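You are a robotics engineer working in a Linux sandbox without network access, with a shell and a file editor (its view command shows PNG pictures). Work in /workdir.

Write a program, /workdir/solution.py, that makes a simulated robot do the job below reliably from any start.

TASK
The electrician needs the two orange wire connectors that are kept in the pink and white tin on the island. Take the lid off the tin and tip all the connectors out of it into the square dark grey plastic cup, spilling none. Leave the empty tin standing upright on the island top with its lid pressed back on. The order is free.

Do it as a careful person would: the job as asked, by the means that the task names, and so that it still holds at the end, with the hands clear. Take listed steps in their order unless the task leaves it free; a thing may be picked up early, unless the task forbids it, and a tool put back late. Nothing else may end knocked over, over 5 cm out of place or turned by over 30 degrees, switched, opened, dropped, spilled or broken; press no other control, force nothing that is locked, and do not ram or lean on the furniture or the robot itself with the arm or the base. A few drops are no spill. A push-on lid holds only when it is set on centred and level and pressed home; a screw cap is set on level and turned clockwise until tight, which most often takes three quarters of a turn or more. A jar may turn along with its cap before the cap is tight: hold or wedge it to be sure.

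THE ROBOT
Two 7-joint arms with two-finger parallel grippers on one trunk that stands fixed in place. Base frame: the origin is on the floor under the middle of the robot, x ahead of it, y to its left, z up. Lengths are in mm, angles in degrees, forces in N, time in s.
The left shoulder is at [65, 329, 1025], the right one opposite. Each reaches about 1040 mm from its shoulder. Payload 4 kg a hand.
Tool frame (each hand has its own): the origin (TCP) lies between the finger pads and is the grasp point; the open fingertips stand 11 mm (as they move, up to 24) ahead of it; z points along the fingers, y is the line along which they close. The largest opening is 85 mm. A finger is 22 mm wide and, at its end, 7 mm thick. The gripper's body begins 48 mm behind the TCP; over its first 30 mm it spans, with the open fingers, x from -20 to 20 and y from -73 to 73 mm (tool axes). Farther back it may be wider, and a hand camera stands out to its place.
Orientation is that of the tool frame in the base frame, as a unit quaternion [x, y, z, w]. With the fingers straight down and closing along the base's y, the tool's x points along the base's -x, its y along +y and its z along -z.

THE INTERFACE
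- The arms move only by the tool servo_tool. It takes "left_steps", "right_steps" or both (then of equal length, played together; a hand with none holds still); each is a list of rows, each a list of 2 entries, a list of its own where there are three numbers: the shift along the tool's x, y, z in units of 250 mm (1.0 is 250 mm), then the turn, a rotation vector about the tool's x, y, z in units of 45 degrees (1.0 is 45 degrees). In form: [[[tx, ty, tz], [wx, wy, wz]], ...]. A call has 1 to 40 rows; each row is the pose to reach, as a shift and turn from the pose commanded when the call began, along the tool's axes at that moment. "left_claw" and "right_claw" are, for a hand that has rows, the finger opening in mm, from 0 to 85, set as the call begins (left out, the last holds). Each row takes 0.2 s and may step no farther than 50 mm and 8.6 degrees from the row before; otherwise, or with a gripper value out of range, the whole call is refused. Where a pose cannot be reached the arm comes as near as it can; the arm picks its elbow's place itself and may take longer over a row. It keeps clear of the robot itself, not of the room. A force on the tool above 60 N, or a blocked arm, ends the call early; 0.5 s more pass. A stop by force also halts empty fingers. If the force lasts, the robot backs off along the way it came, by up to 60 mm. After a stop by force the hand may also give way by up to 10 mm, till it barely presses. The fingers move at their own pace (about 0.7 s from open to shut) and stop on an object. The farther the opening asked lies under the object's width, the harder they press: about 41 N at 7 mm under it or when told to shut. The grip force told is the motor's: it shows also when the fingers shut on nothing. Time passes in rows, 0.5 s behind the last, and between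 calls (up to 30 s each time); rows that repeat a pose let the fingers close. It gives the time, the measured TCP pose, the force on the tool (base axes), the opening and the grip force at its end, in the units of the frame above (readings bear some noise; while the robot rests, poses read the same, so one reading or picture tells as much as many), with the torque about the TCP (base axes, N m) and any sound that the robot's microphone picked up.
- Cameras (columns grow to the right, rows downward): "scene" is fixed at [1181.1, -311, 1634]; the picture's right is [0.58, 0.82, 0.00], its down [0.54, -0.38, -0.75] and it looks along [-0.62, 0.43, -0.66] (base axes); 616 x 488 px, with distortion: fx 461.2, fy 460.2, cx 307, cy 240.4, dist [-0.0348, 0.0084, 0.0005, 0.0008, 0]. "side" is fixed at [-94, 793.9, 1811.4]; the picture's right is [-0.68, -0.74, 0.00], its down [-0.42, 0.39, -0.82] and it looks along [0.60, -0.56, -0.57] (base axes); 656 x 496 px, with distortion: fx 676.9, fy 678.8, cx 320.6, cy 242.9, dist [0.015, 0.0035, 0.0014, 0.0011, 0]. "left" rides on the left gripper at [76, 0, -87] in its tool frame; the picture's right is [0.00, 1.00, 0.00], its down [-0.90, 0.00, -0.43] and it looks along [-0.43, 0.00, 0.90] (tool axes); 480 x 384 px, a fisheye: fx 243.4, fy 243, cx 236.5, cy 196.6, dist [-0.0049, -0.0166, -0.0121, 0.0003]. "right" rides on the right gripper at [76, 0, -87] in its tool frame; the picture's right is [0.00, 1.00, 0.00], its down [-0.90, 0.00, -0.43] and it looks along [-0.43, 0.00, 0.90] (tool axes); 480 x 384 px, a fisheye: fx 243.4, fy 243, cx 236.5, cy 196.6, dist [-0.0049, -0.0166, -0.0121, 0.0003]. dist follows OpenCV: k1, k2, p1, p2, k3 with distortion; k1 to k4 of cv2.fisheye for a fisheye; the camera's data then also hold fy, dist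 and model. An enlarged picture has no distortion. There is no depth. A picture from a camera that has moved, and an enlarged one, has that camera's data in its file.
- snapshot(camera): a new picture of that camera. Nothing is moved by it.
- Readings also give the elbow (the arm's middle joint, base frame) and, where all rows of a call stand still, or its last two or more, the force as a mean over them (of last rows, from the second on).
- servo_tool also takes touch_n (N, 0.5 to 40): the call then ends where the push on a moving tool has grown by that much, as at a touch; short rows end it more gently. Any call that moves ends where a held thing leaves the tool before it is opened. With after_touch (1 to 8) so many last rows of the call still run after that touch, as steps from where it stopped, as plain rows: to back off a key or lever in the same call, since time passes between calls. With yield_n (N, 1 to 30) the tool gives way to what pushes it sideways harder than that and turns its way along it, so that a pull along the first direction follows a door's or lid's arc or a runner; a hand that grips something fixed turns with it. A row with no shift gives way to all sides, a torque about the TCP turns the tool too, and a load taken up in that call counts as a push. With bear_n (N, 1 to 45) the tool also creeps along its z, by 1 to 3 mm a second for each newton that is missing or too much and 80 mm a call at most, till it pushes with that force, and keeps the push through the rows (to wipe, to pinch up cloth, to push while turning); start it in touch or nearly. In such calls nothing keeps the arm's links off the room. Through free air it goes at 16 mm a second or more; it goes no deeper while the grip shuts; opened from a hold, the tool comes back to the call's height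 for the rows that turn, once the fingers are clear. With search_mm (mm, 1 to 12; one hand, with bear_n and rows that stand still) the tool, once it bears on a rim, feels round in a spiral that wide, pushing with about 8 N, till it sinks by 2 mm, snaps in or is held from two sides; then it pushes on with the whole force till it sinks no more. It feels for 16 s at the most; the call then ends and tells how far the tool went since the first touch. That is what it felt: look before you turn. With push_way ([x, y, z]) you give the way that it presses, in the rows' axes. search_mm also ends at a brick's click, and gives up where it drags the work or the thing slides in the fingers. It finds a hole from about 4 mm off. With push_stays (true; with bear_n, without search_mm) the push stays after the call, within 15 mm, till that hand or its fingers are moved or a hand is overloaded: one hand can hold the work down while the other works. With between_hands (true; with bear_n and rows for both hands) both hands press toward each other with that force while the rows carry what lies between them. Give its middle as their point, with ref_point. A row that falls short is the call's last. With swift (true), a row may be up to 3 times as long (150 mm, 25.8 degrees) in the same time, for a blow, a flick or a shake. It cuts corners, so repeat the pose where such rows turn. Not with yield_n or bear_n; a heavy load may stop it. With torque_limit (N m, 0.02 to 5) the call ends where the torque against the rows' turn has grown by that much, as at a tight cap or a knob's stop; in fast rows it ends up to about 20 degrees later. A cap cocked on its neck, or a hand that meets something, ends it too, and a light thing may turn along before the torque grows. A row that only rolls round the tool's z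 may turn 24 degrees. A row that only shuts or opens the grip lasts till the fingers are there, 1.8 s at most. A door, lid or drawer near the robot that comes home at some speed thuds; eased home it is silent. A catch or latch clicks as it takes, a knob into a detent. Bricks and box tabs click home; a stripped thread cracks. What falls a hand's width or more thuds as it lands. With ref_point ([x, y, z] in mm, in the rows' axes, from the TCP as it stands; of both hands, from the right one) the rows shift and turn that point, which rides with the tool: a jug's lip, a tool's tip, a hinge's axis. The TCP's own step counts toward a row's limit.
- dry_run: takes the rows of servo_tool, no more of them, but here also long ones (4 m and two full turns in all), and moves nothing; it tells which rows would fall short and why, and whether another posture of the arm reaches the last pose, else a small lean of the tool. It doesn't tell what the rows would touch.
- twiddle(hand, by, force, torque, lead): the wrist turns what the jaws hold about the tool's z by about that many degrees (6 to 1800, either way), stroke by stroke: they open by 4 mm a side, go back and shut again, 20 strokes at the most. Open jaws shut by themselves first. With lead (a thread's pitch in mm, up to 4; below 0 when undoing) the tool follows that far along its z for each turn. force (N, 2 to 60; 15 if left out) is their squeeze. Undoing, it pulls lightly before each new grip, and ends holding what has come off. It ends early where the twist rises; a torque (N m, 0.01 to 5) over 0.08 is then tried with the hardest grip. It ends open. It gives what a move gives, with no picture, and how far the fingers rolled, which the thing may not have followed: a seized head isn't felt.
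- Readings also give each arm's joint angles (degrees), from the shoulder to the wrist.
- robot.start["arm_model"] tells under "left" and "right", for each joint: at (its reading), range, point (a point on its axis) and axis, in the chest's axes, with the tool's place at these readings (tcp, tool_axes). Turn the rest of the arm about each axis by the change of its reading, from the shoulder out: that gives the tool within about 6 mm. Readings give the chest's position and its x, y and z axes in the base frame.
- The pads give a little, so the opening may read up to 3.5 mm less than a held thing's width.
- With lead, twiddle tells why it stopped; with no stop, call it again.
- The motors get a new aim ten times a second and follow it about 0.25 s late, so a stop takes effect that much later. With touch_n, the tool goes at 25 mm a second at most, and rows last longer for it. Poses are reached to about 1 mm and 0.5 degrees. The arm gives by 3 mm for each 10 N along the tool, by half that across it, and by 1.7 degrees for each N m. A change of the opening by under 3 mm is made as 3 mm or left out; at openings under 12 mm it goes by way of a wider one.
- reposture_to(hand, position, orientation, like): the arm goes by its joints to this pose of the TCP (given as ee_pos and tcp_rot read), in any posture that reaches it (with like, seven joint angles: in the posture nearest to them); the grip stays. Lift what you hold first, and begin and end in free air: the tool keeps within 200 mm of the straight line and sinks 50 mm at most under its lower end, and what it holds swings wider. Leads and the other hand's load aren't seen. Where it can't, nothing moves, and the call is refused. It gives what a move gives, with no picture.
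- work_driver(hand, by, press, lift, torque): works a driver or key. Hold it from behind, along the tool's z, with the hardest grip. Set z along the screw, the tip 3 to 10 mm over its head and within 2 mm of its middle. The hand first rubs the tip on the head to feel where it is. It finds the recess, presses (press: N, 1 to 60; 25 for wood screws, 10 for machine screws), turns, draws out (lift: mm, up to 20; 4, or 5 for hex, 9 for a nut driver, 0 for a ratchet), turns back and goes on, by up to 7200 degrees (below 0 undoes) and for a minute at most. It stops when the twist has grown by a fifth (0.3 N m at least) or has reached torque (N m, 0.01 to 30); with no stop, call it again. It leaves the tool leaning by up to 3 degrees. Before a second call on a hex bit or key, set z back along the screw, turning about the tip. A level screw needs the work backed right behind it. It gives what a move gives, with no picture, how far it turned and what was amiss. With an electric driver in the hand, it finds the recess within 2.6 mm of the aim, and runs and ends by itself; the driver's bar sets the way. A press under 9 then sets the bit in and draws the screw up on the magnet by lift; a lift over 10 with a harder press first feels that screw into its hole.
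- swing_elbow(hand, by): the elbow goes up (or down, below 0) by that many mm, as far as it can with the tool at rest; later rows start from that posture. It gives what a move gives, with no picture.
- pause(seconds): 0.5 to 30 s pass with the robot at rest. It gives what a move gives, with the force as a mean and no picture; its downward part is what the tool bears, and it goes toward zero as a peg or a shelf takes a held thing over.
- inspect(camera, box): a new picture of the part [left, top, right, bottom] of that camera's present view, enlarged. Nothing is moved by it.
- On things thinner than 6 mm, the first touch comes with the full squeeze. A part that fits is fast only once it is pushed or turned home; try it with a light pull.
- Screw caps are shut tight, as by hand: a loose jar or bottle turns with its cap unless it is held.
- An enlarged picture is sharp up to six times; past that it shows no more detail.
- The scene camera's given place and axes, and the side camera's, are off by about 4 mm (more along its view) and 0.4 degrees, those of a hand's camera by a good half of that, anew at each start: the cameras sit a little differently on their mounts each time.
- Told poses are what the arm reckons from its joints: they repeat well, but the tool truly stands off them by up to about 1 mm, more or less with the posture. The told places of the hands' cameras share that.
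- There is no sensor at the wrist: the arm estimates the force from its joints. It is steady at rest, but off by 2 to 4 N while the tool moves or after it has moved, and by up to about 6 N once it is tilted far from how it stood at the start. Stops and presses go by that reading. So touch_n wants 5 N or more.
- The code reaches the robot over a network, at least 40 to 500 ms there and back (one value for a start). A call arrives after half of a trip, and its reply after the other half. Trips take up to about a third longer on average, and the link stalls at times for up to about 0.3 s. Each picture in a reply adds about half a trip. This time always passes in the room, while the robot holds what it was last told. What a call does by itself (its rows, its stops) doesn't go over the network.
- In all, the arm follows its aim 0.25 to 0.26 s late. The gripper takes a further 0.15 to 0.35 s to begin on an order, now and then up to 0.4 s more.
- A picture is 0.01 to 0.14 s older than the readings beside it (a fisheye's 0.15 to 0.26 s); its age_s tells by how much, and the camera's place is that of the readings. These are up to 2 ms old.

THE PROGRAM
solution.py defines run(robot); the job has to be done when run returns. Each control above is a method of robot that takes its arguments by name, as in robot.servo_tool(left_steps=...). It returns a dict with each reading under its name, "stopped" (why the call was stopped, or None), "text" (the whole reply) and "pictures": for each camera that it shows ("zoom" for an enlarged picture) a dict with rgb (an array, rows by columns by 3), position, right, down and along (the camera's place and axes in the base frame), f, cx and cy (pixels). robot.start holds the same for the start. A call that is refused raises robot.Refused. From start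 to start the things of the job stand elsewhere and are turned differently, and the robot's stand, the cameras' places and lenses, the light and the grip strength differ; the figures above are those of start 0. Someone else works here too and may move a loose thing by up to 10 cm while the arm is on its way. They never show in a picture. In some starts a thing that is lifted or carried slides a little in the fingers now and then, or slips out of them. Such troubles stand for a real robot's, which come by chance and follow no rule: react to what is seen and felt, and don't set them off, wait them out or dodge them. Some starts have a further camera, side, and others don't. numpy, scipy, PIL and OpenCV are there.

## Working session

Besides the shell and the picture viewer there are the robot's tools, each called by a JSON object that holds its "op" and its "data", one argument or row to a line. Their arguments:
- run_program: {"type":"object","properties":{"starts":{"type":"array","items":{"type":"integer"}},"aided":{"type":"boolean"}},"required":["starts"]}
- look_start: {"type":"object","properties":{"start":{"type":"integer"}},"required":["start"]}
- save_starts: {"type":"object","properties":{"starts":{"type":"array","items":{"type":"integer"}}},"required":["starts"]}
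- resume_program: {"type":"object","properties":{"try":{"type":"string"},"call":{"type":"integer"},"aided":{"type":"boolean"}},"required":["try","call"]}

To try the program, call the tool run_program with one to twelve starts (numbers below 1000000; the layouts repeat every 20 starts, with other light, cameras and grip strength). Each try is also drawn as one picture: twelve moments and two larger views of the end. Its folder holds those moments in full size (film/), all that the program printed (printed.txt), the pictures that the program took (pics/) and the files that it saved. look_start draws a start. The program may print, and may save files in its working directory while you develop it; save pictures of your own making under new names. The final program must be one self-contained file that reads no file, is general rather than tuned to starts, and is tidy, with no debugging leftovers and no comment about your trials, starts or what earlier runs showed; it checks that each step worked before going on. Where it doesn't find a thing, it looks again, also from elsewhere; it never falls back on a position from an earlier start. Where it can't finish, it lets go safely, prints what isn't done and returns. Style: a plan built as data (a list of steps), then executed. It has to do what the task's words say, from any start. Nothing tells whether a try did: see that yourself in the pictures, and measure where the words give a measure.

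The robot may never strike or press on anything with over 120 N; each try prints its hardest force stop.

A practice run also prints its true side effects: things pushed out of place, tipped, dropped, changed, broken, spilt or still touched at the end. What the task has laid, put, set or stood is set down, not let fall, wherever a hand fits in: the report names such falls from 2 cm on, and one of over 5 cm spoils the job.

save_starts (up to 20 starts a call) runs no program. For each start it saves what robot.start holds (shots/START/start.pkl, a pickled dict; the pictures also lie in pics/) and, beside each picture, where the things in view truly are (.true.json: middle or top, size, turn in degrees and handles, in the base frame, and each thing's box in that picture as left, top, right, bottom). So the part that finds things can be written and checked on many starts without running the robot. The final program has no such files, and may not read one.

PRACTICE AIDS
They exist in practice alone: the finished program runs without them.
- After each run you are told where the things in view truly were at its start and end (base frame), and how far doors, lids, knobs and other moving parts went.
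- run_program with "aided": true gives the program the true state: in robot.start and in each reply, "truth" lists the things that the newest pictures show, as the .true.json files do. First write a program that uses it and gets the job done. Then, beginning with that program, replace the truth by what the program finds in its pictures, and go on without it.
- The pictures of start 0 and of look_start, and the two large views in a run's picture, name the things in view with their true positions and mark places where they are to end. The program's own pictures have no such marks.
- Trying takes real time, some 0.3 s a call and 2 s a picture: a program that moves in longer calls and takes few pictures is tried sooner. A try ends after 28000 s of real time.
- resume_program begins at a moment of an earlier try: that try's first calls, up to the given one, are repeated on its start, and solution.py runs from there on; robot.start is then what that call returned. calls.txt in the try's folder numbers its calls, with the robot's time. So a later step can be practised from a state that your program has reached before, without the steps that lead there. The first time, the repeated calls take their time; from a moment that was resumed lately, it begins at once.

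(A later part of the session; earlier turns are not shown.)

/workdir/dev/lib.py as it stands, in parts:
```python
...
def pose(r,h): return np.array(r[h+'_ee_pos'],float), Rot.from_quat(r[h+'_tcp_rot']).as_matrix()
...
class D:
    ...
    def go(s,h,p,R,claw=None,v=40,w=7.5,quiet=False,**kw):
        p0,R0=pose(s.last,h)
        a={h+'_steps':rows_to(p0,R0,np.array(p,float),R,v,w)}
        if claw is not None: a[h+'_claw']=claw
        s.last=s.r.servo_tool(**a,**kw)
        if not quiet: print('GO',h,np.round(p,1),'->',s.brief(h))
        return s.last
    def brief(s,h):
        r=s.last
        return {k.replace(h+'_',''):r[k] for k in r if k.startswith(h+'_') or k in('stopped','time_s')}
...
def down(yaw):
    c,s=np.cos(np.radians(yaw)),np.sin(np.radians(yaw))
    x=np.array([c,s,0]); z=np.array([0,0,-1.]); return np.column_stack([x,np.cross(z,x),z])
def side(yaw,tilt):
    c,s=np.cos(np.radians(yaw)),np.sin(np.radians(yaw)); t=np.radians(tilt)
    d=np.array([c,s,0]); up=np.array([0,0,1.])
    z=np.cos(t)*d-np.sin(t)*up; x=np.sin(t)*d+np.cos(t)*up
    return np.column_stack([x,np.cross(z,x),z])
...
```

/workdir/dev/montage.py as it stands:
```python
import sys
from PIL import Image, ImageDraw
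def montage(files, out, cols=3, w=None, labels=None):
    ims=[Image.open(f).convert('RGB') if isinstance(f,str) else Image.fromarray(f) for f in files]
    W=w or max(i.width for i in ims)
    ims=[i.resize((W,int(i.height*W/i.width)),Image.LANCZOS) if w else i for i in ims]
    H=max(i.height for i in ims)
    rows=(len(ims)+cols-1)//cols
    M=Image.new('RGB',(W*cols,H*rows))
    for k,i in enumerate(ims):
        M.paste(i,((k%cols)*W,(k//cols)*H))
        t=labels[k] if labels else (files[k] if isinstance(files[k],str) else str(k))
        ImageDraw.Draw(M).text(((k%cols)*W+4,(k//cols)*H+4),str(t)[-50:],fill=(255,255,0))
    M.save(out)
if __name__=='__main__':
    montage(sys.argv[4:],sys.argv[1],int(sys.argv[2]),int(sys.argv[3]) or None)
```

{"op": "run_program", "data": {
  "starts": [0],
  "aided": true
}}

```text
start 0: the program ran to its end; ended at 52 s after 32 calls; force stops 0; side effects: tea tin is still touched; tea tin/cap is still touched; picture: runs/003_start0/film.png
truly, at the start (base frame, mm): tea tin middle [581.0, 210.0, 946.0], turned 90.0 degrees; parts cup middle [719.0, 301.0, 932.0], turned 9.0 degrees; island top top [1000.0, 0.0, 890.0], turned 90.0 degrees; lid middle [581.0, 210.0, 997.0], turned 90.0 degrees; fitting list middle [575.0, -95.0, 893.0], its own corners [[662.0, 58.0, 893.0], [448.0, 28.0, 893.0], [487.0, -248.0, 893.0], [701.0, -218.0, 893.0]], 100% lying open; clipboard middle [577.0, -113.0, 896.0], turned -172.0 degrees; first clipboard clip middle [597.0, -254.0, 908.0], turned to -0.0 degrees (shut 0.0, open 30.0)
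truly, at the end (base frame, mm): tea tin middle [581.0, 210.0, 946.0], turned 90.0 degrees; parts cup middle [719.0, 301.0, 932.0], turned 9.0 degrees; wire connector middle [593.0, 210.0, 906.0], turned 90.0 degrees; wire connector middle [569.0, 210.0, 906.0], turned 90.0 degrees; island top top [1000.0, 0.0, 890.0], turned 90.0 degrees; lid middle [581.0, 181.0, 1130.0], turned 90.0 degrees; island pan unit upper drawer middle [648.0, 272.0, 775.0], slid to 0.0 (shut 0.0, open 454.0); glue bottle middle [688.0, 427.0, 982.0], turned 55.0 degrees; fitting list middle [575.0, -95.0, 893.0], its own corners [[662.0, 58.0, 893.0], [448.0, 28.0, 893.0], [487.0, -248.0, 893.0], [701.0, -218.0, 893.0]], 100% lying open; tape measure middle [793.0, 439.0, 929.0], turned 80.0 degrees; clipboard middle [577.0, -113.0, 896.0], turned -172.0 degrees; red tape measure hook middle [797.0, 460.0, 901.0], slid to -0.0 (shut 0.0, open 75.0); tape roll middle [889.0, -51.0, 908.0], turned 90.0 degrees; island pan unit centre drawer middle [621.0, 272.0, 509.0], slid to 0.0 (shut 0.0, open 454.0)
truly, parts that move: first clipboard clip turns from 0 (shut) to 30 (open) degrees: -0 at the start, -0 to -0 on the way, -0 at the end; island pan unit upper drawer slides from 0 (shut) to 454 (open) mm: 0 at the start, 0 to 0 on the way, 0 at the end; yellow tape measure hook slides from 0 (shut) to 75 (open) mm: -0 at the start, -0 to -0 on the way, -0 at the end; red tape measure hook slides from 0 (shut) to 75 (open) mm: -0 at the start, -0 to -0 on the way, -0 at the end; island pan unit centre drawer slides from 0 (shut) to 454 (open) mm: 0 at the start, 0 to 0 on the way, 0 at the end
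5, 1136.0], 'tcp_rot': [0.708, 0.707, -0.001, 0.002], 'ft_force': [1.0, 1.3, -0.2], 'moment': [-0.26, -0.05, 0.13], 'gripper_width': 81.6, 'finger_force': 40.6, 'joint angles': [25.3, 34.3, 24.3, 43.7, -14.1, 103.9, -98.2], 'elbow': [278.9, 232.9, 1370.9]}
[{'name': 'tea tin', 'centre': [581.0, 210.0, 946.0], 'size': [74.0, 74.0, 113.0], 'yaw': 90.0, 'tilt': 0, 'foot_top_z': [890.0, 1003.0]}, {'name': 'parts cup', 'centre': [719.0, 301.0, 932.0], 'size': [105.0, 100.0, 85.0], 'yaw': 9.0, 'tilt': 0, 'foot_top_z': [890.0, 975.0]}, {'name': 'wire connector', 'centre': [593.0, 210.0, 906.0], 'size': [15.0, 15.0, 25.0], 'yaw': 90.0, 'tilt': 0, 'foot_top_z': [894.0, 919.0]}, {'name': 'wire connector', 'centre': [569.0, 210.0, 906.0], 'size': [15.0, 15.0, 25.0], 'yaw': 90.0, 'tilt': 0, 'foot_top_z': [894.0, 919.0]}, {'name': 'island top', 'top': [1000.0, 0.0, 890.0], 'size': [2200.0, 920.0], 'yaw': 90.0}, {'name': 'lid', 'centre': [581.0, 181.0, 1130.0], 'size': [82.0, 82.0, 18.0], 'yaw': 90.0, 'tilt': 1, 'foot_top_z': [1120.0, 1139.0]}, {'name': 'island pan unit upper drawer', 'centre': [648.0, 272.0, 775.0], 'handles': [[405.0, 273.0, 822.0]], 'moves': 'slides', 'axis': [-1.0, 0.0, 0.0], 'now': 0.0, 'shut_open': [0.0, 454.0]}, {'name': 'glue bottle', 'centre': [688.0, 427.0, 982.0], 'size': [76.0, 46.0, 185.0], 'yaw': 55.0, 'tilt': 0, 'foot_top_z': [890.0, 1075.0]}, {'name': 'fitting list', 'centre': [575.0, -95.0, 893.0], 'corners': [[448.0, 28.0, 893.0], [487.0, -248.0, 893.0], [701.0, -218.0, 893.0], [662.0, 58.0, 893.0]], 'top_z': 894.0, 'own_corners': [[662.0, 58.0, 893.0], [448.0, 28.0, 893.0], [487.0, -248.0, 893.0], [701.0, -218.0, 893.0]], 'lies_open': 1.0}, {'name': 'tape measure', 'centre': [793.0, 439.0, 929.0], 'size': [86.0, 44.0, 78.0], 'yaw': 80.0, 'tilt': 0,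 'foot_top_z': [890.0, 968.0]}, {'name': 'clipboard', 'centre': [577.0, -113.0, 896.0], 'size': [230.0, 320.0, 12.0], 'yaw': -172.0, 'tilt': 0, 'foot_top_z': [890.0, 902.0]}, {'name': 'red tape measure hook', 'centre': [797.0, 460.0, 901.0], 'handles': [[801.0, 484.0, 898.0]], 'moves': 'slides', 'axis': [0.17, 0.98, 0.0], 'now': -0.0, 'shut_open': [0.0, 75.0]}, {'name': 'tape roll', 'centre': [889.0, -51.0, 908.0], 'size': [110.0, 105.0, 36.0], 'yaw': 90.0, 'tilt': 0, 'foot_top_z': [890.0, 926.0]}, {'name': 'island pan unit centre drawer', 'centre': [621.0, 272.0, 509.0], 'handles': [[405.0, 273.0, 649.0]], 'moves': 'slides', 'axis': [-1.0, 0.0, 0.0], 'now': 0.0, 'shut_open': [0.0, 454.0]}]
```

```bash
cd /workdir; R=runs/003_start0; cut -c1-420 $R/printed.txt | head -60 | sed "s/'//g"; P=$R/pics; python3 dev/montage.py dev/m1.png 4 500 $(ls $P/*.png | grep -v 000_)
```

```text
True [  1.76680381  45.5765366  -19.33490113  84.78410871 103.72814865
 -60.19686791 -55.16765598]
{stopped: None, time_s: 11.6, ee_pos: [581.2, 88.8, 1051.2], tcp_rot: [0.561, 0.561, 0.43, -0.431], ft_force: [-1.7, 2.4, -0.3], moment: [-0.27, 0.01, -0.43], gripper_width: 85.2, finger_force: 0.1, joint angles: [2.8, 45.3, -17.4, 84.8, 102.7, -61.3, -55.0], elbow: [357.9, -321.0, 1321.9]}
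GO right [581.  118.1 963.3] -> {stopped: None, time_s: 12.8, ee_pos: [580.7, 118.3, 963.0], tcp_rot: [0.56, 0.561, 0.43, -0.431], ft_force: [-0.5, 3.4, -0.1], moment: [-0.32, -0.14, -0.12], gripper_width: 85.2, finger_force: 0.1, joint angles: [4.6, 55.0, -19.8, 85.5, 98.9, -56.1, -43.8], elbow: [403.0, -308.1, 1268.0]}
GO right [581. 205. 940.] -> {stopped: None, time_s: 14.7, ee_pos: [581.4, 204.9, 939.7], tcp_rot: [0.561, 0.561, 0.43, -0.43], ft_force: [-0.2, 3.6, 0.3], moment: [-0.43, -0.18, -0.01], gripper_width: 85.2, finger_force: 0.0, joint angles: [13.4, 60.3, -20.8, 78.0, 95.4, -49.8, -44.8], elbow: [416.2, -252.0, 1234.9]}
HOLD {stopped: None, time_s: 17.0, ee_pos: [581.3, 204.9, 940.7], tcp_rot: [0.561, 0.561, 0.43, -0.431], ft_force: [0.1, 3.5, 0.7], mean force: [-0.1, 3.23, 0.53], moment: [-0.42, -0.19, -0.07], gripper_width: 73.5, finger_force: 41.0, joint angles: [13.3, 60.1, -20.8, 78.1, 95.4, -49.7, -44.8], elbow: [415.0, -251.9, 1236.1]}
   TRUTH [(tea tin, [581.0, 210.0, 946.0], 90.0, 0), (lid, [581.0, 210.0, 997.0], 90.0, 0)]
True [ 23.82215105  32.360468    23.74991428  52.79639141 -12.53690662
  96.91873962 -94.97175688]
{stopped: None, time_s: 30.1, ee_pos: [581.1, 209.8, 1106.0], tcp_rot: [0.709, 0.705, 0.001, -0.002], ft_force: [-1.0, 0.7, 0.4], moment: [-0.26, -0.29, 0.02], gripper_width: 85.2, finger_force: 0.1, joint angles: [24.5, 32.6, 25.1, 52.5, -13.0, 97.3, -94.3], elbow: [271.0, 240.1, 1377.9]}
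GO left [ 581.  210. 1031.] -> {stopped: None, time_s: 31.5, ee_pos: [580.5, 209.4, 1030.8], tcp_rot: [0.706, 0.708, 0.001, 0.001], ft_force: [0.1, 0.7, 0.4], moment: [-0.13, -0.27, -0.06], gripper_width: 85.2, finger_force: 0.1, joint angles: [26.1, 32.6, 24.6, 66.6, -13.1, 83.2, -93.6], elbow: [267.8, 234.9, 1378.0]}
GO left [ 581.  210. 1031.] -> {stopped: None, time_s: 32.6, ee_pos: [581.3, 210.6, 1030.9], tcp_rot: [0.706, 0.708, -0.002, 0.002], ft_force: [0.2, 0.8, 1.2], moment: [-0.15, -0.24, 0.0], gripper_width: 85.2, finger_force: 0.0, joint angles: [25.5, 32.8, 24.5, 66.2, -13.5, 83.6, -93.3], elbow: [270.1, 236.1, 1377.0]}
GO left [ 581.  210. 1003.] -> {stopped: None, time_s: 34.9, ee_pos: [581.3, 210.3, 1003.0], tcp_rot: [0.706, 0.708, 0.001, -0.003], ft_force: [0.3, 0.0, 0.7], moment: [-0.13, -0.22, 0.09], gripper_width: 85.2, finger_force: 0.0, joint angles: [26.2, 33.8, 24.4, 69.7, -13.2, 79.4, -93.2], elbow: [275.0, 230.9, 1372.9]}
   TRUTH [(tea tin, [581.0, 210.0, 947.0], 90.0, 0), (lid, [581.0, 210.0, 997.0], 90.0, 0)]
HOLD {stopped: None, time_s: 37.6, ee_pos: [581.8, 210.4, 1004.1], tcp_rot: [0.706, 0.708, 0.001, -0.002], ft_force: [1.7, -1.0, 2.5], mean force: [1.19, -0.78, 1.85], moment: [0.1, -0.27, 0.05], gripper_width: 81.6, finger_force: 41.0, joint angles: [26.2, 33.7, 24.4, 69.7, -13.2, 79.4, -93.3], elbow: [274.0, 230.9, 1373.0]}
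   TRUTH [(tea tin, [581.0, 210.0, 946.0], 90.0, 0), (lid, [581.0, 210.0, 997.0], 90.0, 0)]
{stopped: None, time_s: 38.9, ee_pos: [581.7, 210.4, 1004.3], tcp_rot: [0.706, 0.708, 0.001, -0.002], ft_force: [1.8, -0.8, -2.2], moment: [0.12, -0.34, 0.06], gripper_width: 81.6, finger_force: 40.5, joint angles: [26.2, 33.7, 24.4, 69.6, -13.2, 79.5, -93.3], elbow: [274.0, 230.9, 1373.0]} [-1.6, 2.7, 1.2] [580.9, 205.0, 940.9] []
   TRUTH [(tea tin, [581.0, 210.0, 947.0], 90.0, 0), (lid, [581.0, 210.0, 997.0], 90.0, 0)]
{stopped: None, time_s: 39.9, ee_pos: [581.6, 210.0, 1009.4], tcp_rot: [0.706, 0.708, 0.001, -0.003], ft_force: [-0.6, 0.8, -0.1], moment: [-0.16, -0.34, -0.05], gripper_width: 81.6, finger_force: 40.9, joint angles: [26.2, 33.6, 24.5, 68.9, -13.2, 80.4, -93.3], elbow: [274.0, 232.1, 1373.9]} [-0.7, 3.2, 0.7] [581.6, 204.4, 940.6] [(heard, pop)]
   TRUTH [(tea tin, [582.0, 210.0, 947.0], 90.0, 0), (lid, [581.0, 210.0, 1003.0], 90.0, 0)]
{stopped: None, time_s: 41.0, ee_pos: [581.6, 210.0, 1012.6], tcp_rot: [0.706, 0.708, 0.001, -0.003], ft_force: [-0.7, 0.2, -0.2], moment: [-0.06, -0.32, -0.05], gripper_width: 81.6, finger_force: 40.4, joint angles: [26.1, 33.5, 24.5, 68.5, -13.1, 80.9, -93.4], elbow: [273.0, 231.8, 1374.0]} [0.2, 2.8, 0.9] [581.5, 204.5, 940.6] []
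   TRUTH [(tea tin, [582.0, 210.0, 946.0], 90.0, 0), (lid, [581.0, 210.0, 1006.0], 90.0, 0)]
{stopped: None, time_s: 42.0, ee_pos: [581.2, 210.1, 1015.2], tcp_rot: [0.706, 0.708, 0.001, -0.003], ft_force: [0.7, 0.0, 0.0], moment: [-0.03, -0.15, -0.11], gripper_width: 81.6, finger_force: 40.9, joint angles: [26.1, 33.4, 24.5, 68.1, -13.1, 81.3, -93.5], elbow: [273.0, 231.8, 1374.9]} [0.1, 2.8, 0.9] [581.4, 204.7, 940.6] []
   TRUTH [(tea tin, [581.0, 210.0, 946.0], 90.0, 0), (lid, [581.0, 210.0, 1008.0], 90.0, 0)]
{stopped: None, time_s: 43.1, ee_pos: [581.6, 210.1, 1018.4], tcp_rot: [0.706, 0.708, 0.001, -0.003], ft_force: [-0.8, 2.3, -0.5], moment: [-0.35, -0.34, -0.13], gripper_width: 81.6, finger_force: 41.4, joint angles: [26.1, 33.3, 24.5, 67.7, -13.0, 81.8, -93.5], elbow: [271.8, 233.1, 1374.9]} [-0.2, 2.8, 0.9] [581.3, 204.8, 940.6] []
   TRUTH [(tea tin, [581.0, 210.0, 946.0], 90.0, 0), (lid, [581.0, 210.0, 1011.0], 90.0, 0)]
{stopped: None, time_s: 44.1, ee_pos: [581.6, 209.9, 1021.9], tcp_rot: [0.706, 0.708, 0.001, -0.002], ft_force: [0.2, 1.1, -0.3], moment: [-0.19, -0.16, -0.08], gripper_width: 81.6, finger_force: 40.6, joint angles: [26.1, 33.2, 24.5, 67.2, -13.0, 82.4, -93.6], elbow: [271.8, 233.1, 1374.9]} [-0.2, 3.0, 0.7] [581.2, 204.8, 940.6] []
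   TRUTH [(tea tin, [581.0, 210.0, 946.0], 90.0, 0), (lid, [581.0, 210.0, 1015.0], 90.0, 0)]
{stopped: None, time_s: 45.2, ee_pos: [581.5, 209.9, 1024.2], tcp_rot: [0.706, 0.708, 0.001, -0.002], ft_force: [0.2, 0.8, -0.3], moment: [-0.22, -0.14, -0.01], gripper_width: 81.6, finger_force: 40.8, joint angles: [26.0, 33.2, 24.6, 66.8, -13.0, 82.8, -93.7], elbow: [271.8, 233.1, 1374.9]} [-0.3, 3.1, 0.6] [581.2, 204.9, 940.6] []
   TRUTH [(tea tin, [581.0, 210.0, 946.0], 90.0, 0), (lid, [581.0, 210.0, 1017.0], 90.0, 0)]
{stopped: None, time_s: 46.3, ee_pos: [581.3, 209.7, 1027.1], tcp_rot: [0.706, 0.708, 0.001, -0.003], ft_force: [0.2, 0.3, -0.4], moment: [-0.07, -0.28, -0.11], gripper_width: 81.6, finger_force: 40.9, joint angles: [26.0, 33.1, 24.6, 66.4, -13.0, 83.3, -93.7], elbow: [271.1, 233.9, 1376.0]} [-0.5, 3.5, 0.7] [581.2, 204.9, 940.6] []
   TRUTH [(tea tin, [581.0, 210.0, 946.0], 90.0, 0), (lid, [581.0, 210.0, 1020.0], 90.0, 0)]
{stopped: None, time_s: 47.3, ee_pos: [580.9, 209.8, 1030.1], tcp_rot: [0.706, 0.708, 0.001, -0.003], ft_force: [0.1, 0.8, -0.4], moment: [-0.18, -0.22, -0.06], gripper_width: 81.6, finger_force: 41.1, joint angles: [26.0, 33.0, 24.6, 66.0, -12.9, 83.7, -93.8], elbow: [271.1, 233.9, 1376.0]} [-0.6, 3.3, 0.9] [581.2, 204.9, 940.6] []
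   TRUTH [(tea tin, [581.0, 210.0, 946.0], 90.0, 0), (lid, [581.0, 210.0, 1023.0], 90.0, 0)]
{stopped: None, time_s: 48.4, ee_pos: [581.2, 209.6, 1033.5], tcp_rot: [0.706, 0.708, 0.001, -0.002], ft_force: [0.2, 0.9, 0.2], moment: [-0.21, -0.29, -0.04], gripper_width: 81.6, finger_force: 40.9, joint angles: [26.0, 32.9, 24.6, 65.5, -12.9, 84.3, -93.8], elbow: [270.0, 233.9, 1376.0]} [-0.6, 3.3, 0.7] [581.3, 204.9, 940.6] []
   TRUTH [(tea tin, [581.0, 210.0, 946.0], 90.0, 0), (lid, [581.0, 209.0, 1027.0], 90.0, 0)]
{stopped: None, time_s: 49.4, ee_pos: [581.0, 209.5, 1035.7], tcp_rot: [0.706, 0.708, 0.001, -0.003], ft_force: [0.2, 1.5, -0.2], moment: [-0.22, -0.16, -0.03], gripper_width: 81.6, finger_force: 41.1, joint angles: [25.9, 32.9, 24.6, 65.1, -12.9, 84.7, -93.9], elbow: [269.9, 234.0, 1377.0]} [-0.6, 3.3, 0.6] [581.3, 204.9, 940.6] []
   TRUTH [(tea tin, [581.0, 210.0, 947.0], 90.0, 0), (lid, [581.0, 209.0, 1029.0], 90.0, 0)]
time_s: 49.4
left_ee_pos: [581.0, 209.5, 1035.7]
left_tcp_rot: [0.706, 0.708, 0.001, -0.003]
left_ft_force: [0.2, 1.5, -0.2]
left_moment: [-0.22, -0.16, -0.03]
left_gripper_width: 81.6
left_finger_force: 41.1
left_joint angles: [25.9, 32.9, 24.6, 65.1, -12.9, 84.7, -93.9]
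left_elbow: [269.9, 234.0, 1377.0]
right_ee_pos: [581.3, 204.9, 940.6]
right_tcp_rot: [0.561, 0.562, 0.429, -0.431]
right_ft_force: [-0.6, 3.3, 0.6]
right_moment: [-0.6, -0.12, -0.14]
right_gripper_width: 73.5
right_finger_force: 40.5
right_joint angles: [13.4, 60.1, -20.8, 78.1, 95.4, -49.7, -44.9]
right_elbow: [415.0, -252.1, 1236.2]
left joints allow a turn about the tools z of: [300.0, -90.0]
chest position: [0.0, 0.2, 1024.9]
chest axes: [[1.0, 0.0, 0.0], [0.0, 1.0, 0.0], [0.0, 0.0, 1.0]]
GO left [ 581.  180. 1136.] -> {stopped: None, time_s: 51.2, ee_pos: [581.0, 181.5, 1136.0], tcp_rot: [0.708, 0.707, -0.001, 0.002], ft_force: [1.0, 1.3, -0.2], moment: [-0.26, -0.05, 0.13], gripper_width: 81.6, finger_force: 40.6, joint angles: [25.3, 34.3, 24.3, 43.7, -14.1, 103.9, -98.2], elbow: [278.9, 232.9, 1370.9]}
[{name: tea tin, centre: [581.0, 210.0, 946.0], size: [74.0, 74.0, 113.0], yaw: 90.0, tilt: 0, foot_top_z: [890.0, 1003.0]}, {name: parts cup, centre: [719.0, 301.0, 932.0], size: [105.0, 100.0, 85.0], yaw: 9.0, tilt: 0, foot_top_z: [890.0, 975.0]}, {name: wire connector, centre: [593.0, 210.0, 906.0], size: [15.0, 15.0, 25.0], yaw: 90.0, tilt: 0, foot_top_z: [894.0, 919.0]},
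```

View /workdir/dev/m1.png

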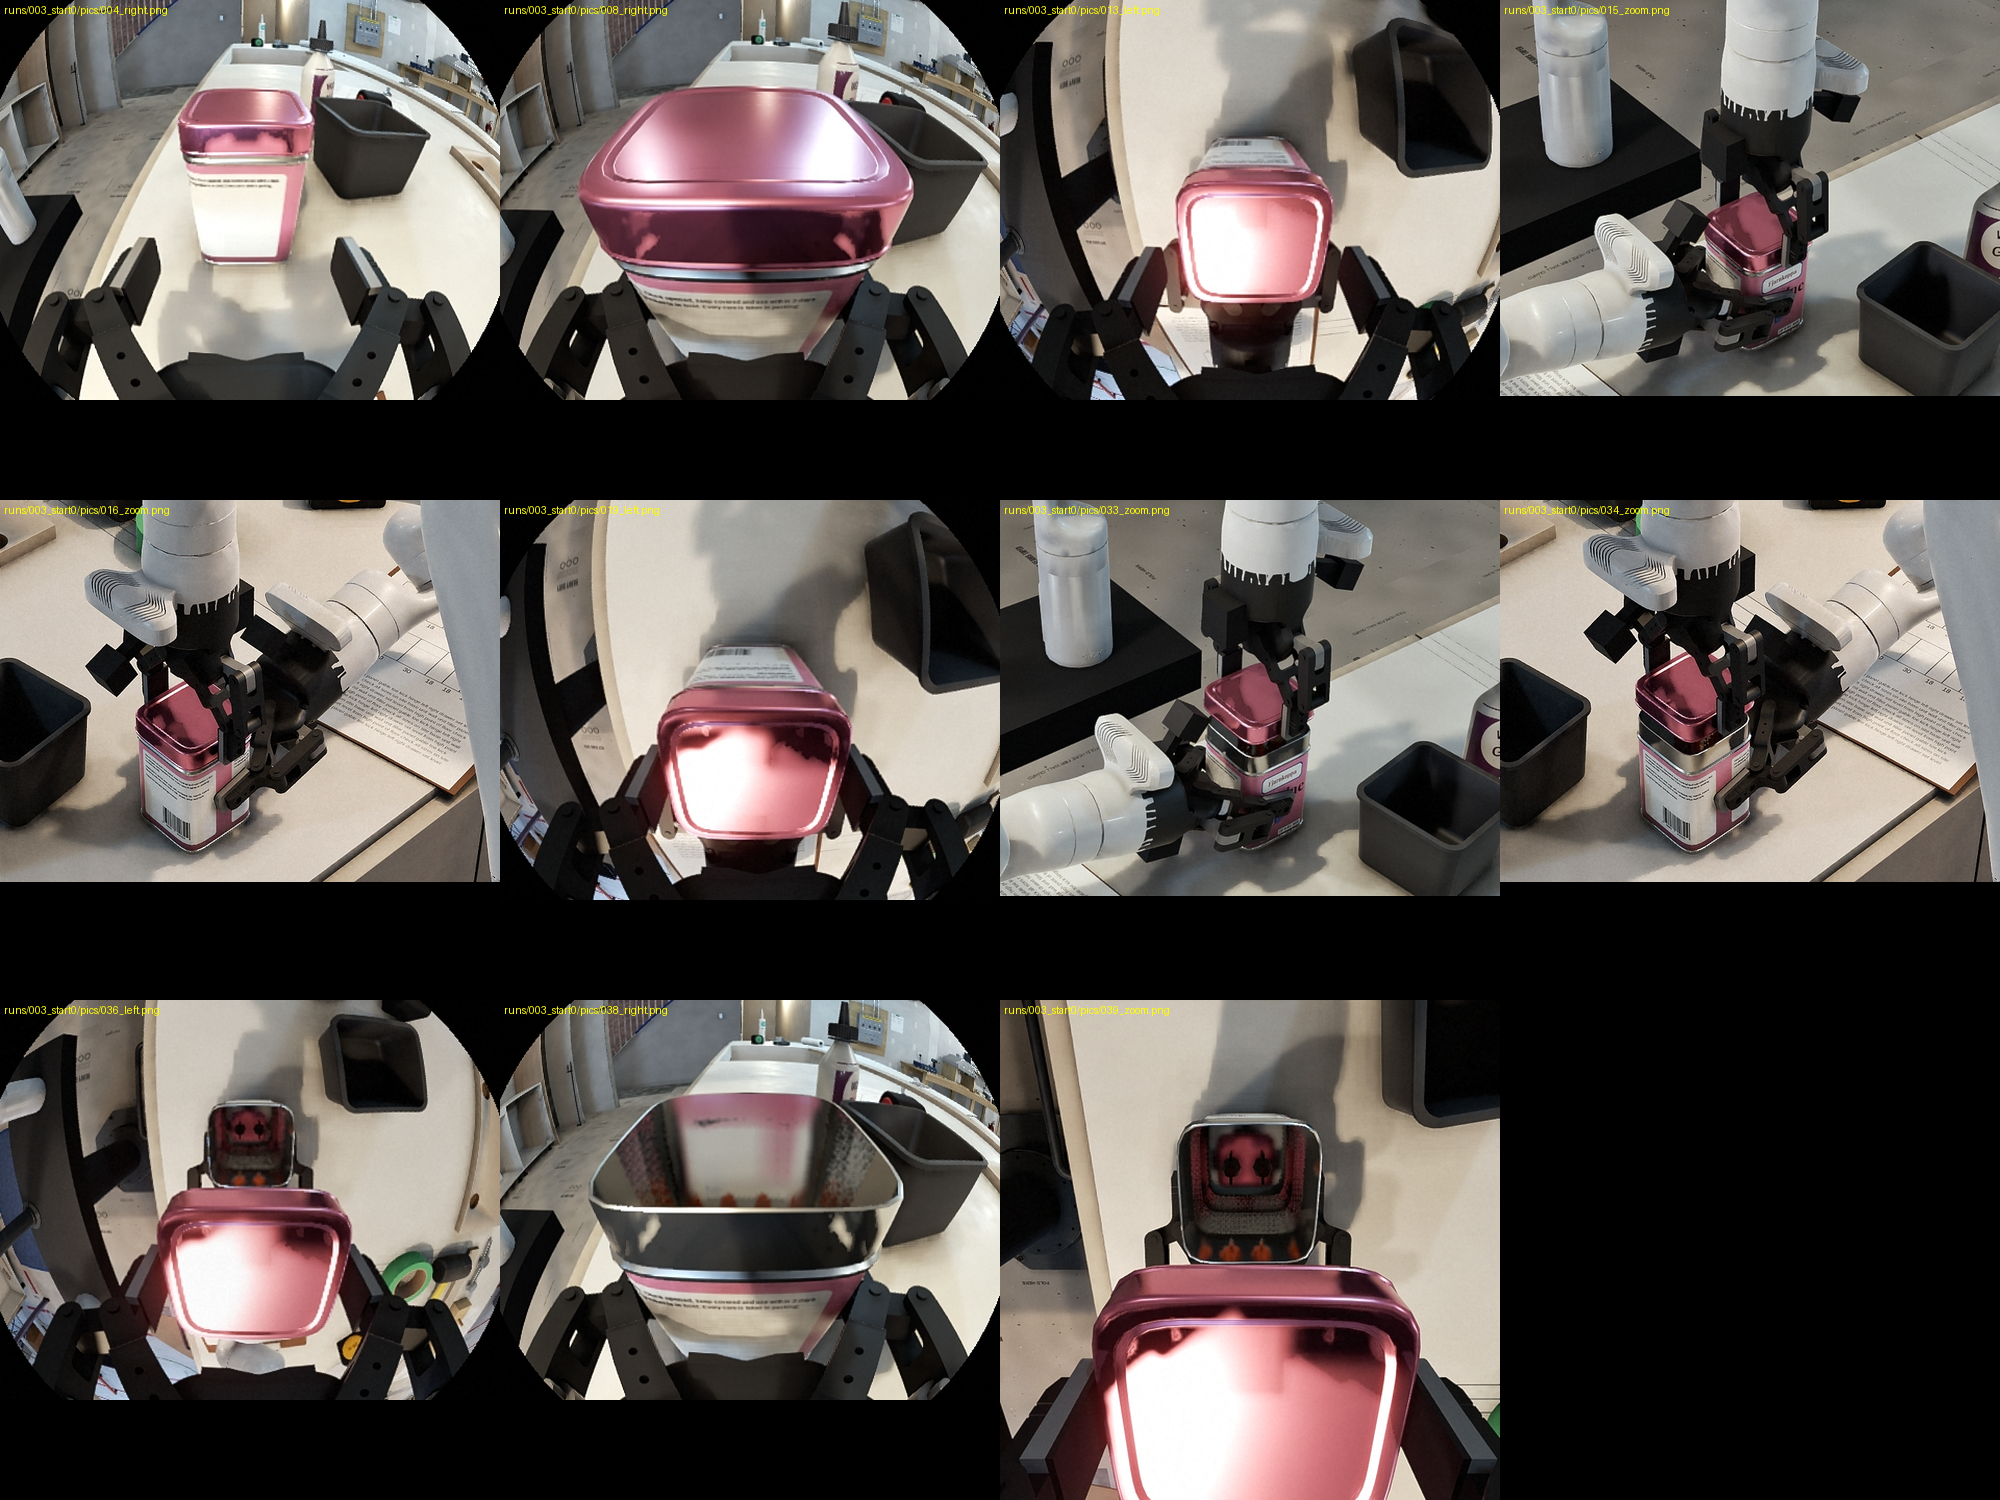

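```bash
cd /workdir; cat >> dev/base.py <<'E'
def short(r,h):
    return f"t={r['time_s']} {h[0]} p={r[h+'_ee_pos']} F={r[h+'_ft_force']} M={r[h+'_moment']} w={r[h+'_gripper_width']} g={r[h+'_finger_force']} q={np.round(r[h+'_joint angles']).astype(int).tolist()} {r['stopped'] or ''} {r.get('heard','')}"
D.brief=lambda s,h: short(s.last,h)
def hold(d,h,n,claw=None,**kw):
    a={h+'_steps':[[[0,0,0],[0,0,0]]]*n}
    if claw is not None: a[h+'_claw']=claw
    d.last=d.r.servo_tool(**a,**kw); print('HOLD',d.brief(h)); return d.last
def tr(d):
    print('   TRUTH',' '.join(f"{t['name'][-4:]}{[int(x) for x in t['centre']]}y{t.get('yaw')}t{t.get('tilt')}" for t in d.last.get('truth',[]) if t['name'] in('tea tin','lid','parts cup') or 'conn' in t['name']))
def path(d,h,poses,**kw):
    p0,R0=pose(d.last,h)
    rows=[[list(R0.T@(p-p0)/250),list(Rot.from_matrix(R0.T@R).as_rotvec(degrees=True)/45)] for p,R in poses]
    d.last=d.r.servo_tool(**{h+'_steps':rows},**kw); print('PATH',d.brief(h)); return d.last
E
cat dev/base.py dev/kin.py > dev/lib.py; cat dev/lib.py > solution.py; cat >> solution.py <<'E'
def run(robot):
    d=D(robot)
    tin=np.array([581,210,890.]); cup=np.array([719,301,975.])
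    RL=down(90); top=tin+[0,0,116]
    d.go('left',top+[-60,170,180],RL)
    R=side(90,15); g=np.array([581.3,204.9,940.6])
    lip=R.T@(np.array([581+37,210,1003])-g)
    d.go('right',g+[0,0,80],R); tr(d)
    def P(a):
        Ra=Rot.from_euler('z',-30,degrees=True).as_matrix()@Rot.from_euler('y',a,degrees=True).as_matrix()@R
        dirn=np.array([np.cos(np.radians(-30)),np.sin(np.radians(-30)),0])
        h=np.interp(a,[0,45,90,120],[135,110,45,18])
        return cup-dirn*15+[0,0,h]-Ra@lip,Ra
    d.go('right',*P(0)); tr(d)
    for a0,a1,n in[(0,60,12),(60,90,10),(90,100,5),(100,110,5),(110,120,5),(120,135,5)]:
        path(d,'right',[P(a) for a in np.linspace(a0,a1,n+1)[1:]]); tr(d)
        if a1 in(90,135): robot.inspect(camera='scene',box=[290,110,510,310]);robot.inspect(camera='side',box=[120,200,360,410]); robot.snapshot(camera='right')
    path(d,'right',[P(a) for a in np.linspace(135,0,25)[1:]]); tr(d)
    d.go('right',g+[0,0,80],R); d.go('right',g+[0,0,10],R); d.go('right',g,R,v=3,touch_n=6); tr(d)
    d.go('left',[640,250,1150],RL); robot.snapshot(camera='left')
    d.go('left',top+[0,-30,100],RL); robot.snapshot(camera='left')
    d.go('left',top+[0.5,0.3,25],RL); d.go('left',top+[0.5,0.3,25],RL);tr(d)
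    d.go('left',top+[0.5,0.3,-12],RL,v=3,touch_n=6); tr(d)
    for f in (8,15,25,35):
        hold(d,'left',4,bear_n=f); tr(d); print(d.last['text'].split('chest')[0][-200:])
    hold(d,'left',5,85); tr(d)
    d.go('left',top+[0,0,100],RL); hold(d,'right',5,85); d.go('right',g-R[:,2]*100,R); tr(d)
E
```

```text
(no output)
```

{"op": "resume_program", "data": {
  "try": "003_start0",
  "call": 32,
  "aided": true
}}

```text
start 0: the program ran to its end; ended at 105 s after 34 calls; force stops 1, the hardest at 61 N; side effects: tea tin tipped; tea tin is still touched; picture: runs/004_start0/film.png
truly, at the start (base frame, mm): tea tin middle [581.0, 210.0, 946.0], turned 90.0 degrees; parts cup middle [719.0, 301.0, 932.0], turned 9.0 degrees; island top top [1000.0, 0.0, 890.0], turned 90.0 degrees; lid middle [581.0, 210.0, 997.0], turned 90.0 degrees; fitting list middle [575.0, -95.0, 893.0], its own corners [[662.0, 58.0, 893.0], [448.0, 28.0, 893.0], [487.0, -248.0, 893.0], [701.0, -218.0, 893.0]], 100% lying open; clipboard middle [577.0, -113.0, 896.0], turned -172.0 degrees; first clipboard clip middle [597.0, -254.0, 908.0], turned to -0.0 degrees (shut 0.0, open 30.0)
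truly, at the end (base frame, mm): tea tin middle [573.0, 158.0, 933.0], turned -1.0 degrees; parts cup middle [732.0, 302.0, 932.0], turned 18.0 degrees; wire connector middle [598.0, 171.0, 905.0], turned 63.0 degrees; wire connector middle [597.0, 185.0, 900.0], turned 156.0 degrees; island top top [1000.0, 0.0, 890.0], turned 90.0 degrees; lid middle [664.0, 204.0, 899.0], turned -176.0 degrees; fitting list middle [575.0, -95.0, 893.0], its own corners [[662.0, 58.0, 893.0], [448.0, 28.0, 893.0], [487.0, -248.0, 893.0], [701.0, -218.0, 893.0]], 100% lying open; clipboard middle [577.0, -113.0, 896.0], turned -172.0 degrees; island pan unit upper drawer middle [648.0, 272.0, 775.0], slid to 0.0 (shut 0.0, open 454.0); glue bottle middle [688.0, 427.0, 982.0], turned 55.0 degrees; tape measure middle [793.0, 439.0, 929.0], turned 80.0 degrees; tape roll middle [889.0, -51.0, 908.0], turned 90.0 degrees; first clipboard clip middle [597.0, -254.0, 908.0], turned to -0.0 degrees (shut 0.0, open 30.0); red tape measure hook middle [797.0, 460.0, 901.0], slid to -0.0 (shut 0.0, open 75.0); yellow tape measure hook middle [846.0, -230.0, 901.0], slid to -0.0 (shut 0.0, open 75.0); tape measure middle [833.0, -246.0, 929.0], turned 50.0 degrees
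truly, parts that move: first clipboard clip turns from 0 (shut) to 30 (open) degrees: -0 at the start, -0 to -0 on the way, -0 at the end; island pan unit upper drawer slides from 0 (shut) to 454 (open) mm: 0 at the start, 0 to 0 on the way, 0 at the end; yellow tape measure hook slides from 0 (shut) to 75 (open) mm: -0 at the start, -0 to -0 on the way, -0 at the end; red tape measure hook slides from 0 (shut) to 75 (open) mm: -0 at the start, -0 to -0 on the way, -0 at the end; island pan unit centre drawer slides from 0 (shut) to 454 (open) mm: 0 at the start, 0 to 0 on the way, 0 at the end
5]y89.0t19
dth: 59.1
right_finger_force: 0.1
right_joint angles: [13.5, 54.9, -19.8, 78.4, 91.8, -53.4, -43.9]
right_elbow: [395.2, -255.0, 1268.1]
left joints allow a turn about the tool's z of: [310.0, -80.0]

HOLD t=94.2 l p=[584.2, 209.1, 1040.1] F=[-1.3, 0.8, 14.2] M=[0.04, 0.04, -0.01] w=81.6 g=40.2 q=[12, 31, 0, 66, 0, 82, -103]  
   TRUTH  tin[579, 208, 946]y91.0t0  cup[719, 301, 932]y9.0t0 ctor[594, 210, 906]y79.0t0 ctor[558, 206, 906]y94.0t0 lid[584, 210, 1035]y89.0t19
dth: 59.1
right_finger_force: 0.0
right_joint angles: [13.5, 55.0, -19.9, 78.4, 91.8, -53.4, -43.8]
right_elbow: [395.2, -255.0, 1268.1]
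left joints allow a turn about the tool's z of: [310.0, -80.0]

HOLD t=95.7 l p=[584.4, 208.8, 1039.6] F=[-3.5, 1.2, 24.6] M=[0.09, 0.11, -0.01] w=81.6 g=41.1 q=[12, 31, 0, 66, 0, 81, -103]  
   TRUTH  tin[579, 208, 946]y91.0t0  cup[719, 301, 932]y9.0t0 ctor[594, 210, 906]y79.0t0 ctor[558, 206, 906]y94.0t0 lid[584, 210, 1035]y89.0t19
dth: 59.1
right_finger_force: 0.1
right_joint angles: [13.5, 55.1, -20.0, 78.4, 91.6, -53.5, -43.7]
right_elbow: [395.9, -256.0, 1266.9]
left joints allow a turn about the tool's z of: [310.0, -80.0]

HOLD t=97.2 l p=[584.7, 208.7, 1038.3] F=[-5.0, 2.0, 34.0] M=[-0.1, 0.27, 0.09] w=81.6 g=40.6 q=[12, 31, 0, 66, 0, 81, -103]  
   TRUTH  tin[579, 208, 946]y91.0t0  cup[719, 301, 932]y9.0t0 ctor[594, 210, 906]y79.0t0 ctor[558, 206, 906]y94.0t0 lid[585, 210, 1035]y90.0t19
dth: 59.1
right_finger_force: 0.1
right_joint angles: [13.3, 55.4, -20.2, 78.4, 91.3, -53.7, -43.2]
right_elbow: [396.8, -256.2, 1266.0]
left joints allow a turn about the tool's z of: [310.0, -80.0]

HOLD t=100.8 l p=[584.2, 209.6, 1038.1] F=[-1.3, 0.5, 0.6] M=[-0.13, -0.47, 0.02] w=85.2 g=0.1 q=[12, 31, 0, 66, 0, 82, -102]  
   TRUTH  tin[579, 208, 946]y91.0t0  cup[719, 301, 932]y9.0t0 ctor[594, 210, 906]y79.0t0 ctor[558, 206, 907]y94.0t0 lid[584, 212, 1036]y91.0t20
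GO left [ 581.  210. 1106.] -> t=101.8 l p=[580.7, 209.1, 1082.5] F=[0.1, 0.7, 0.6] M=[-0.04, -0.17, -0.07] w=85.2 g=0.1 q=[13, 31, 0, 57, 0, 91, -103]  
HOLD t=104.1 r p=[582.9, 207.6, 1015.0] F=[-0.2, 3.5, -0.1] M=[-0.39, -0.03, -0.36] w=85.2 g=0.1 q=[14, 55, -20, 78, 92, -54, -44]  
GO right [581.3 108.3 966.5] -> t=105.4 r p=[578.6, 110.5, 967.3] F=[-1.9, 2.5, -0.1] M=[-0.26, -0.08, -0.34] w=85.2 g=0.0 q=[6, 54, -16, 86, 97, -59, -44]  
   TRUTH  tin[572, 159, 936]y-25.0t87  cup[732, 302, 932]y18.0t0 ctor[595, 173, 905]y63.0t111 ctor[594, 187, 902]y143.0t92 lid[664, 204, 899]y-176.0t180
```

```bash
cd /workdir; R=runs/004_start0; cut -c1-260 $R/printed.txt | head -36; P=$R/pics; python3 dev/montage.py dev/m1.png 4 420 $(ls $P/*.png | grep -v 000_)
```

```text
GO left [ 521.  380. 1186.] -> t=53.8 l p=[521.0, 379.4, 1186.8] F=[0.6, 1.7, 0.5] M=[-0.32, -0.14, 0.03] w=81.6 g=40.1 q=[8, 23, 27, 53, -11, 106, -76]  
GO right [ 581.3  204.9 1020.6] -> t=55.3 r p=[581.7, 204.8, 1020.5] F=[-2.0, 3.7, -0.2] M=[-0.32, -0.14, -0.41] w=60.3 g=0.1 q=[14, 52, -20, 77, 98, -50, -55] stopped in row 3 (right hand): the held thing left the tool; the commanded pose is now the measured 
   TRUTH  tin[577, 207, 946]y88.0t0  cup[719, 301, 932]y9.0t0 ctor[592, 208, 906]y77.0t0 ctor[556, 206, 906]y91.0t0 lid[521, 379, 1180]y90.0t0
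GO right [ 671.7  322.4 1047.6] -> t=57.7 r p=[672.9, 321.4, 1047.6] F=[-0.5, 4.2, 0.4] M=[-0.36, 0.03, -0.52] w=60.3 g=0.1 q=[34, 53, -13, 67, 53, -18, -37]  
   TRUTH  tin[577, 207, 946]y88.0t0  cup[719, 301, 932]y9.0t0 ctor[592, 208, 906]y77.0t0 ctor[556, 206, 906]y91.0t0 lid[521, 379, 1180]y90.0t0
PATH t=61.5 r p=[639.1, 342.3, 1064.2] F=[-1.2, 5.1, 1.5] M=[-0.35, -0.1, -0.54] w=60.3 g=0.1 q=[19, 64, -46, 63, 82, -17, -97]  
   TRUTH  tin[577, 207, 946]y88.0t0  cup[719, 301, 932]y9.0t0 ctor[592, 208, 906]y77.0t0 ctor[556, 206, 906]y91.0t0 lid[521, 379, 1180]y90.0t0
PATH t=64.1 r p=[650.3, 334.3, 1056.4] F=[-1.3, 4.7, 0.5] M=[-0.25, 0.13, -0.61] w=60.3 g=0.0 q=[16, 71, -51, 62, 81, -24, -116]  
   TRUTH  tin[577, 207, 946]y88.0t0  cup[719, 301, 932]y9.0t0 ctor[592, 208, 906]y77.0t0 ctor[556, 206, 906]y91.0t0 lid[521, 379, 1180]y90.0t0
PATH t=66.6 r p=[655.7, 331.8, 1057.7] F=[-0.8, 5.7, 1.6] M=[-0.27, 0.08, -0.48] w=60.3 g=0.0 q=[15, 73, -53, 61, 80, -26, -123]  
   TRUTH  tin[577, 207, 946]y88.0t0  cup[719, 301, 932]y9.0t0 lid[521, 379, 1180]y90.0t0
PATH t=68.4 r p=[664.2, 327.2, 1058.2] F=[-0.3, 3.8, -0.4] M=[-0.04, 0.04, -0.42] w=60.3 g=0.1 q=[14, 75, -55, 61, 80, -28, -130]  
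   TRUTH  tin[577, 207, 946]y88.0t0  cup[719, 301, 932]y9.0t0 lid[521, 379, 1180]y90.0t0
PATH t=70.0 r p=[671.8, 322.2, 1055.5] F=[-0.9, 4.4, -0.9] M=[0.06, 0.03, -0.53] w=60.3 g=0.0 q=[14, 78, -57, 60, 79, -29, -136]  
   TRUTH  tin[577, 207, 946]y88.0t0  cup[719, 301, 932]y9.0t0 lid[521, 379, 1180]y90.0t0
PATH t=71.7 r p=[687.2, 313.1, 1063.5] F=[-2.8, 5.4, 0.5] M=[0.0, 0.09, -0.87] w=60.3 g=0.0 q=[13, 80, -60, 60, 75, -30, -144]  
   TRUTH  tin[577, 207, 946]y88.0t0  cup[719, 301, 932]y9.0t0 lid[521, 379, 1180]y90.0t0
PATH t=78.0 r p=[672.2, 322.5, 1048.0] F=[0.0, 4.3, -0.7] M=[-0.13, -0.08, -0.49] w=60.3 g=0.1 q=[34, 53, -14, 66, 54, -18, -37]  
   TRUTH  tin[577, 207, 946]y88.0t0  cup[719, 301, 932]y9.0t0 lid[521, 379, 1180]y90.0t0
GO right [ 581.3  204.9 1020.6] -> t=79.9 r p=[580.6, 205.0, 1019.9] F=[-1.3, 1.6, 1.2] M=[-0.44, -0.17, -0.46] w=60.3 g=0.1 q=[15, 52, -17, 77, 97, -52, -55]  
GO right [581.3 204.9 950.6] -> t=81.2 r p=[583.0, 206.4, 1015.4] F=[-1.6, 2.3, 2.8] M=[-0.37, -0.21, -0.48] w=56.7 g=1.0 q=[13, 55, -20, 78, 92, -54, -44] stopped in row 2 (right hand): the force on the tool passed its limit at 61 N (the readings are from aft
GO right [581.3 204.9 940.6] -> t=82.6 r p=[581.9, 207.9, 1015.3] F=[-1.5, 5.0, 2.0] M=[-0.14, -0.08, -0.48] w=60.0 g=0.0 q=[14, 55, -19, 78, 93, -54, -46] stopped in row 4 (right hand): the force on the tool changed by as much as was asked; the commanded pose
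   TRUTH  tin[579, 208, 946]y91.0t0  cup[719, 301, 932]y9.0t0 lid[521, 379, 1180]y90.0t0
GO left [ 640  250 1150] -> t=86.0 l p=[638.9, 249.7, 1149.9] F=[0.2, 0.5, -0.7] M=[-0.1, -0.11, -0.12] w=81.6 g=40.7 q=[8, 47, 0, 16, 0, 118, -98]  
GO left [ 581.  180. 1106.] -> t=87.5 l p=[582.1, 180.5, 1107.3] F=[0.3, 1.3, 0.1] M=[-0.18, -0.14, 0.07] w=81.6 g=40.8 q=[15, 34, -1, 49, 1, 98, -106]  
GO left [ 581.5  210.3 1031. ] -> t=89.0 l p=[583.7, 208.1, 1041.2] F=[0.9, -2.0, 14.5] M=[-0.08, -0.53, 0.14] w=81.6 g=40.7 q=[12, 31, -1, 65, 0, 82, -103]  
GO left [ 581.5  210.3 1031. ] -> t=90.0 l p=[583.7, 208.7, 1040.5] F=[2.9, -3.3, 25.3] M=[-0.42, -0.99, 0.02] w=81.6 g=41.2 q=[12, 31, -1, 65, 0, 82, -103]  
   TRUTH  tin[579, 208, 947]y91.0t0  cup[719, 301, 932]y9.0t0 ctor[594, 210, 906]y79.0t0 ctor[558, 206, 907]y94.0t0 lid[584, 210, 1036]y89.0t19
GO left [581.5 210.3 994. ] -> t=91.3 l p=[583.8, 209.3, 1041.2] F=[-0.8, 0.9, 2.3] M=[0.02, -0.24, -0.01] w=81.6 g=40.4 q=[12, 31, 0, 65, 0, 82, -103] stopped in row 3 (left hand): the force on the tool changed by as much as was asked (hand on the other arm);
   TRUTH  tin[579, 208, 947]y91.0t0  cup[719, 301, 932]y9.0t0 ctor[594, 210, 907]y79.0t0 ctor[558, 206, 907]y94.0t0 lid[584, 211, 1036]y90.0t19
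HOLD t=92.8 l p=[584.2, 209.1, 1040.2] F=[-0.2, 0.3, 9.0] M=[0.11, 0.06, -0.04] w=81.6 g=40.6 q=[12, 31, 0, 66, 0, 82, -103]  
   TRUTH  tin[579, 208, 946]y91.0t0  cup[719, 301, 932]y9.0t0 ctor[594, 210, 906]y79.0t0 ctor[558, 206, 906]y94.0t0 lid[584, 210, 1035]y89.0t19
dth: 59.1
right_finger_force: 0.1
right_joint angles: [13.5, 54.9, -19.8, 78.4, 91.8, -53.4, -43.9]
right_elbow: [395.2, -255.0, 1268.1]
```

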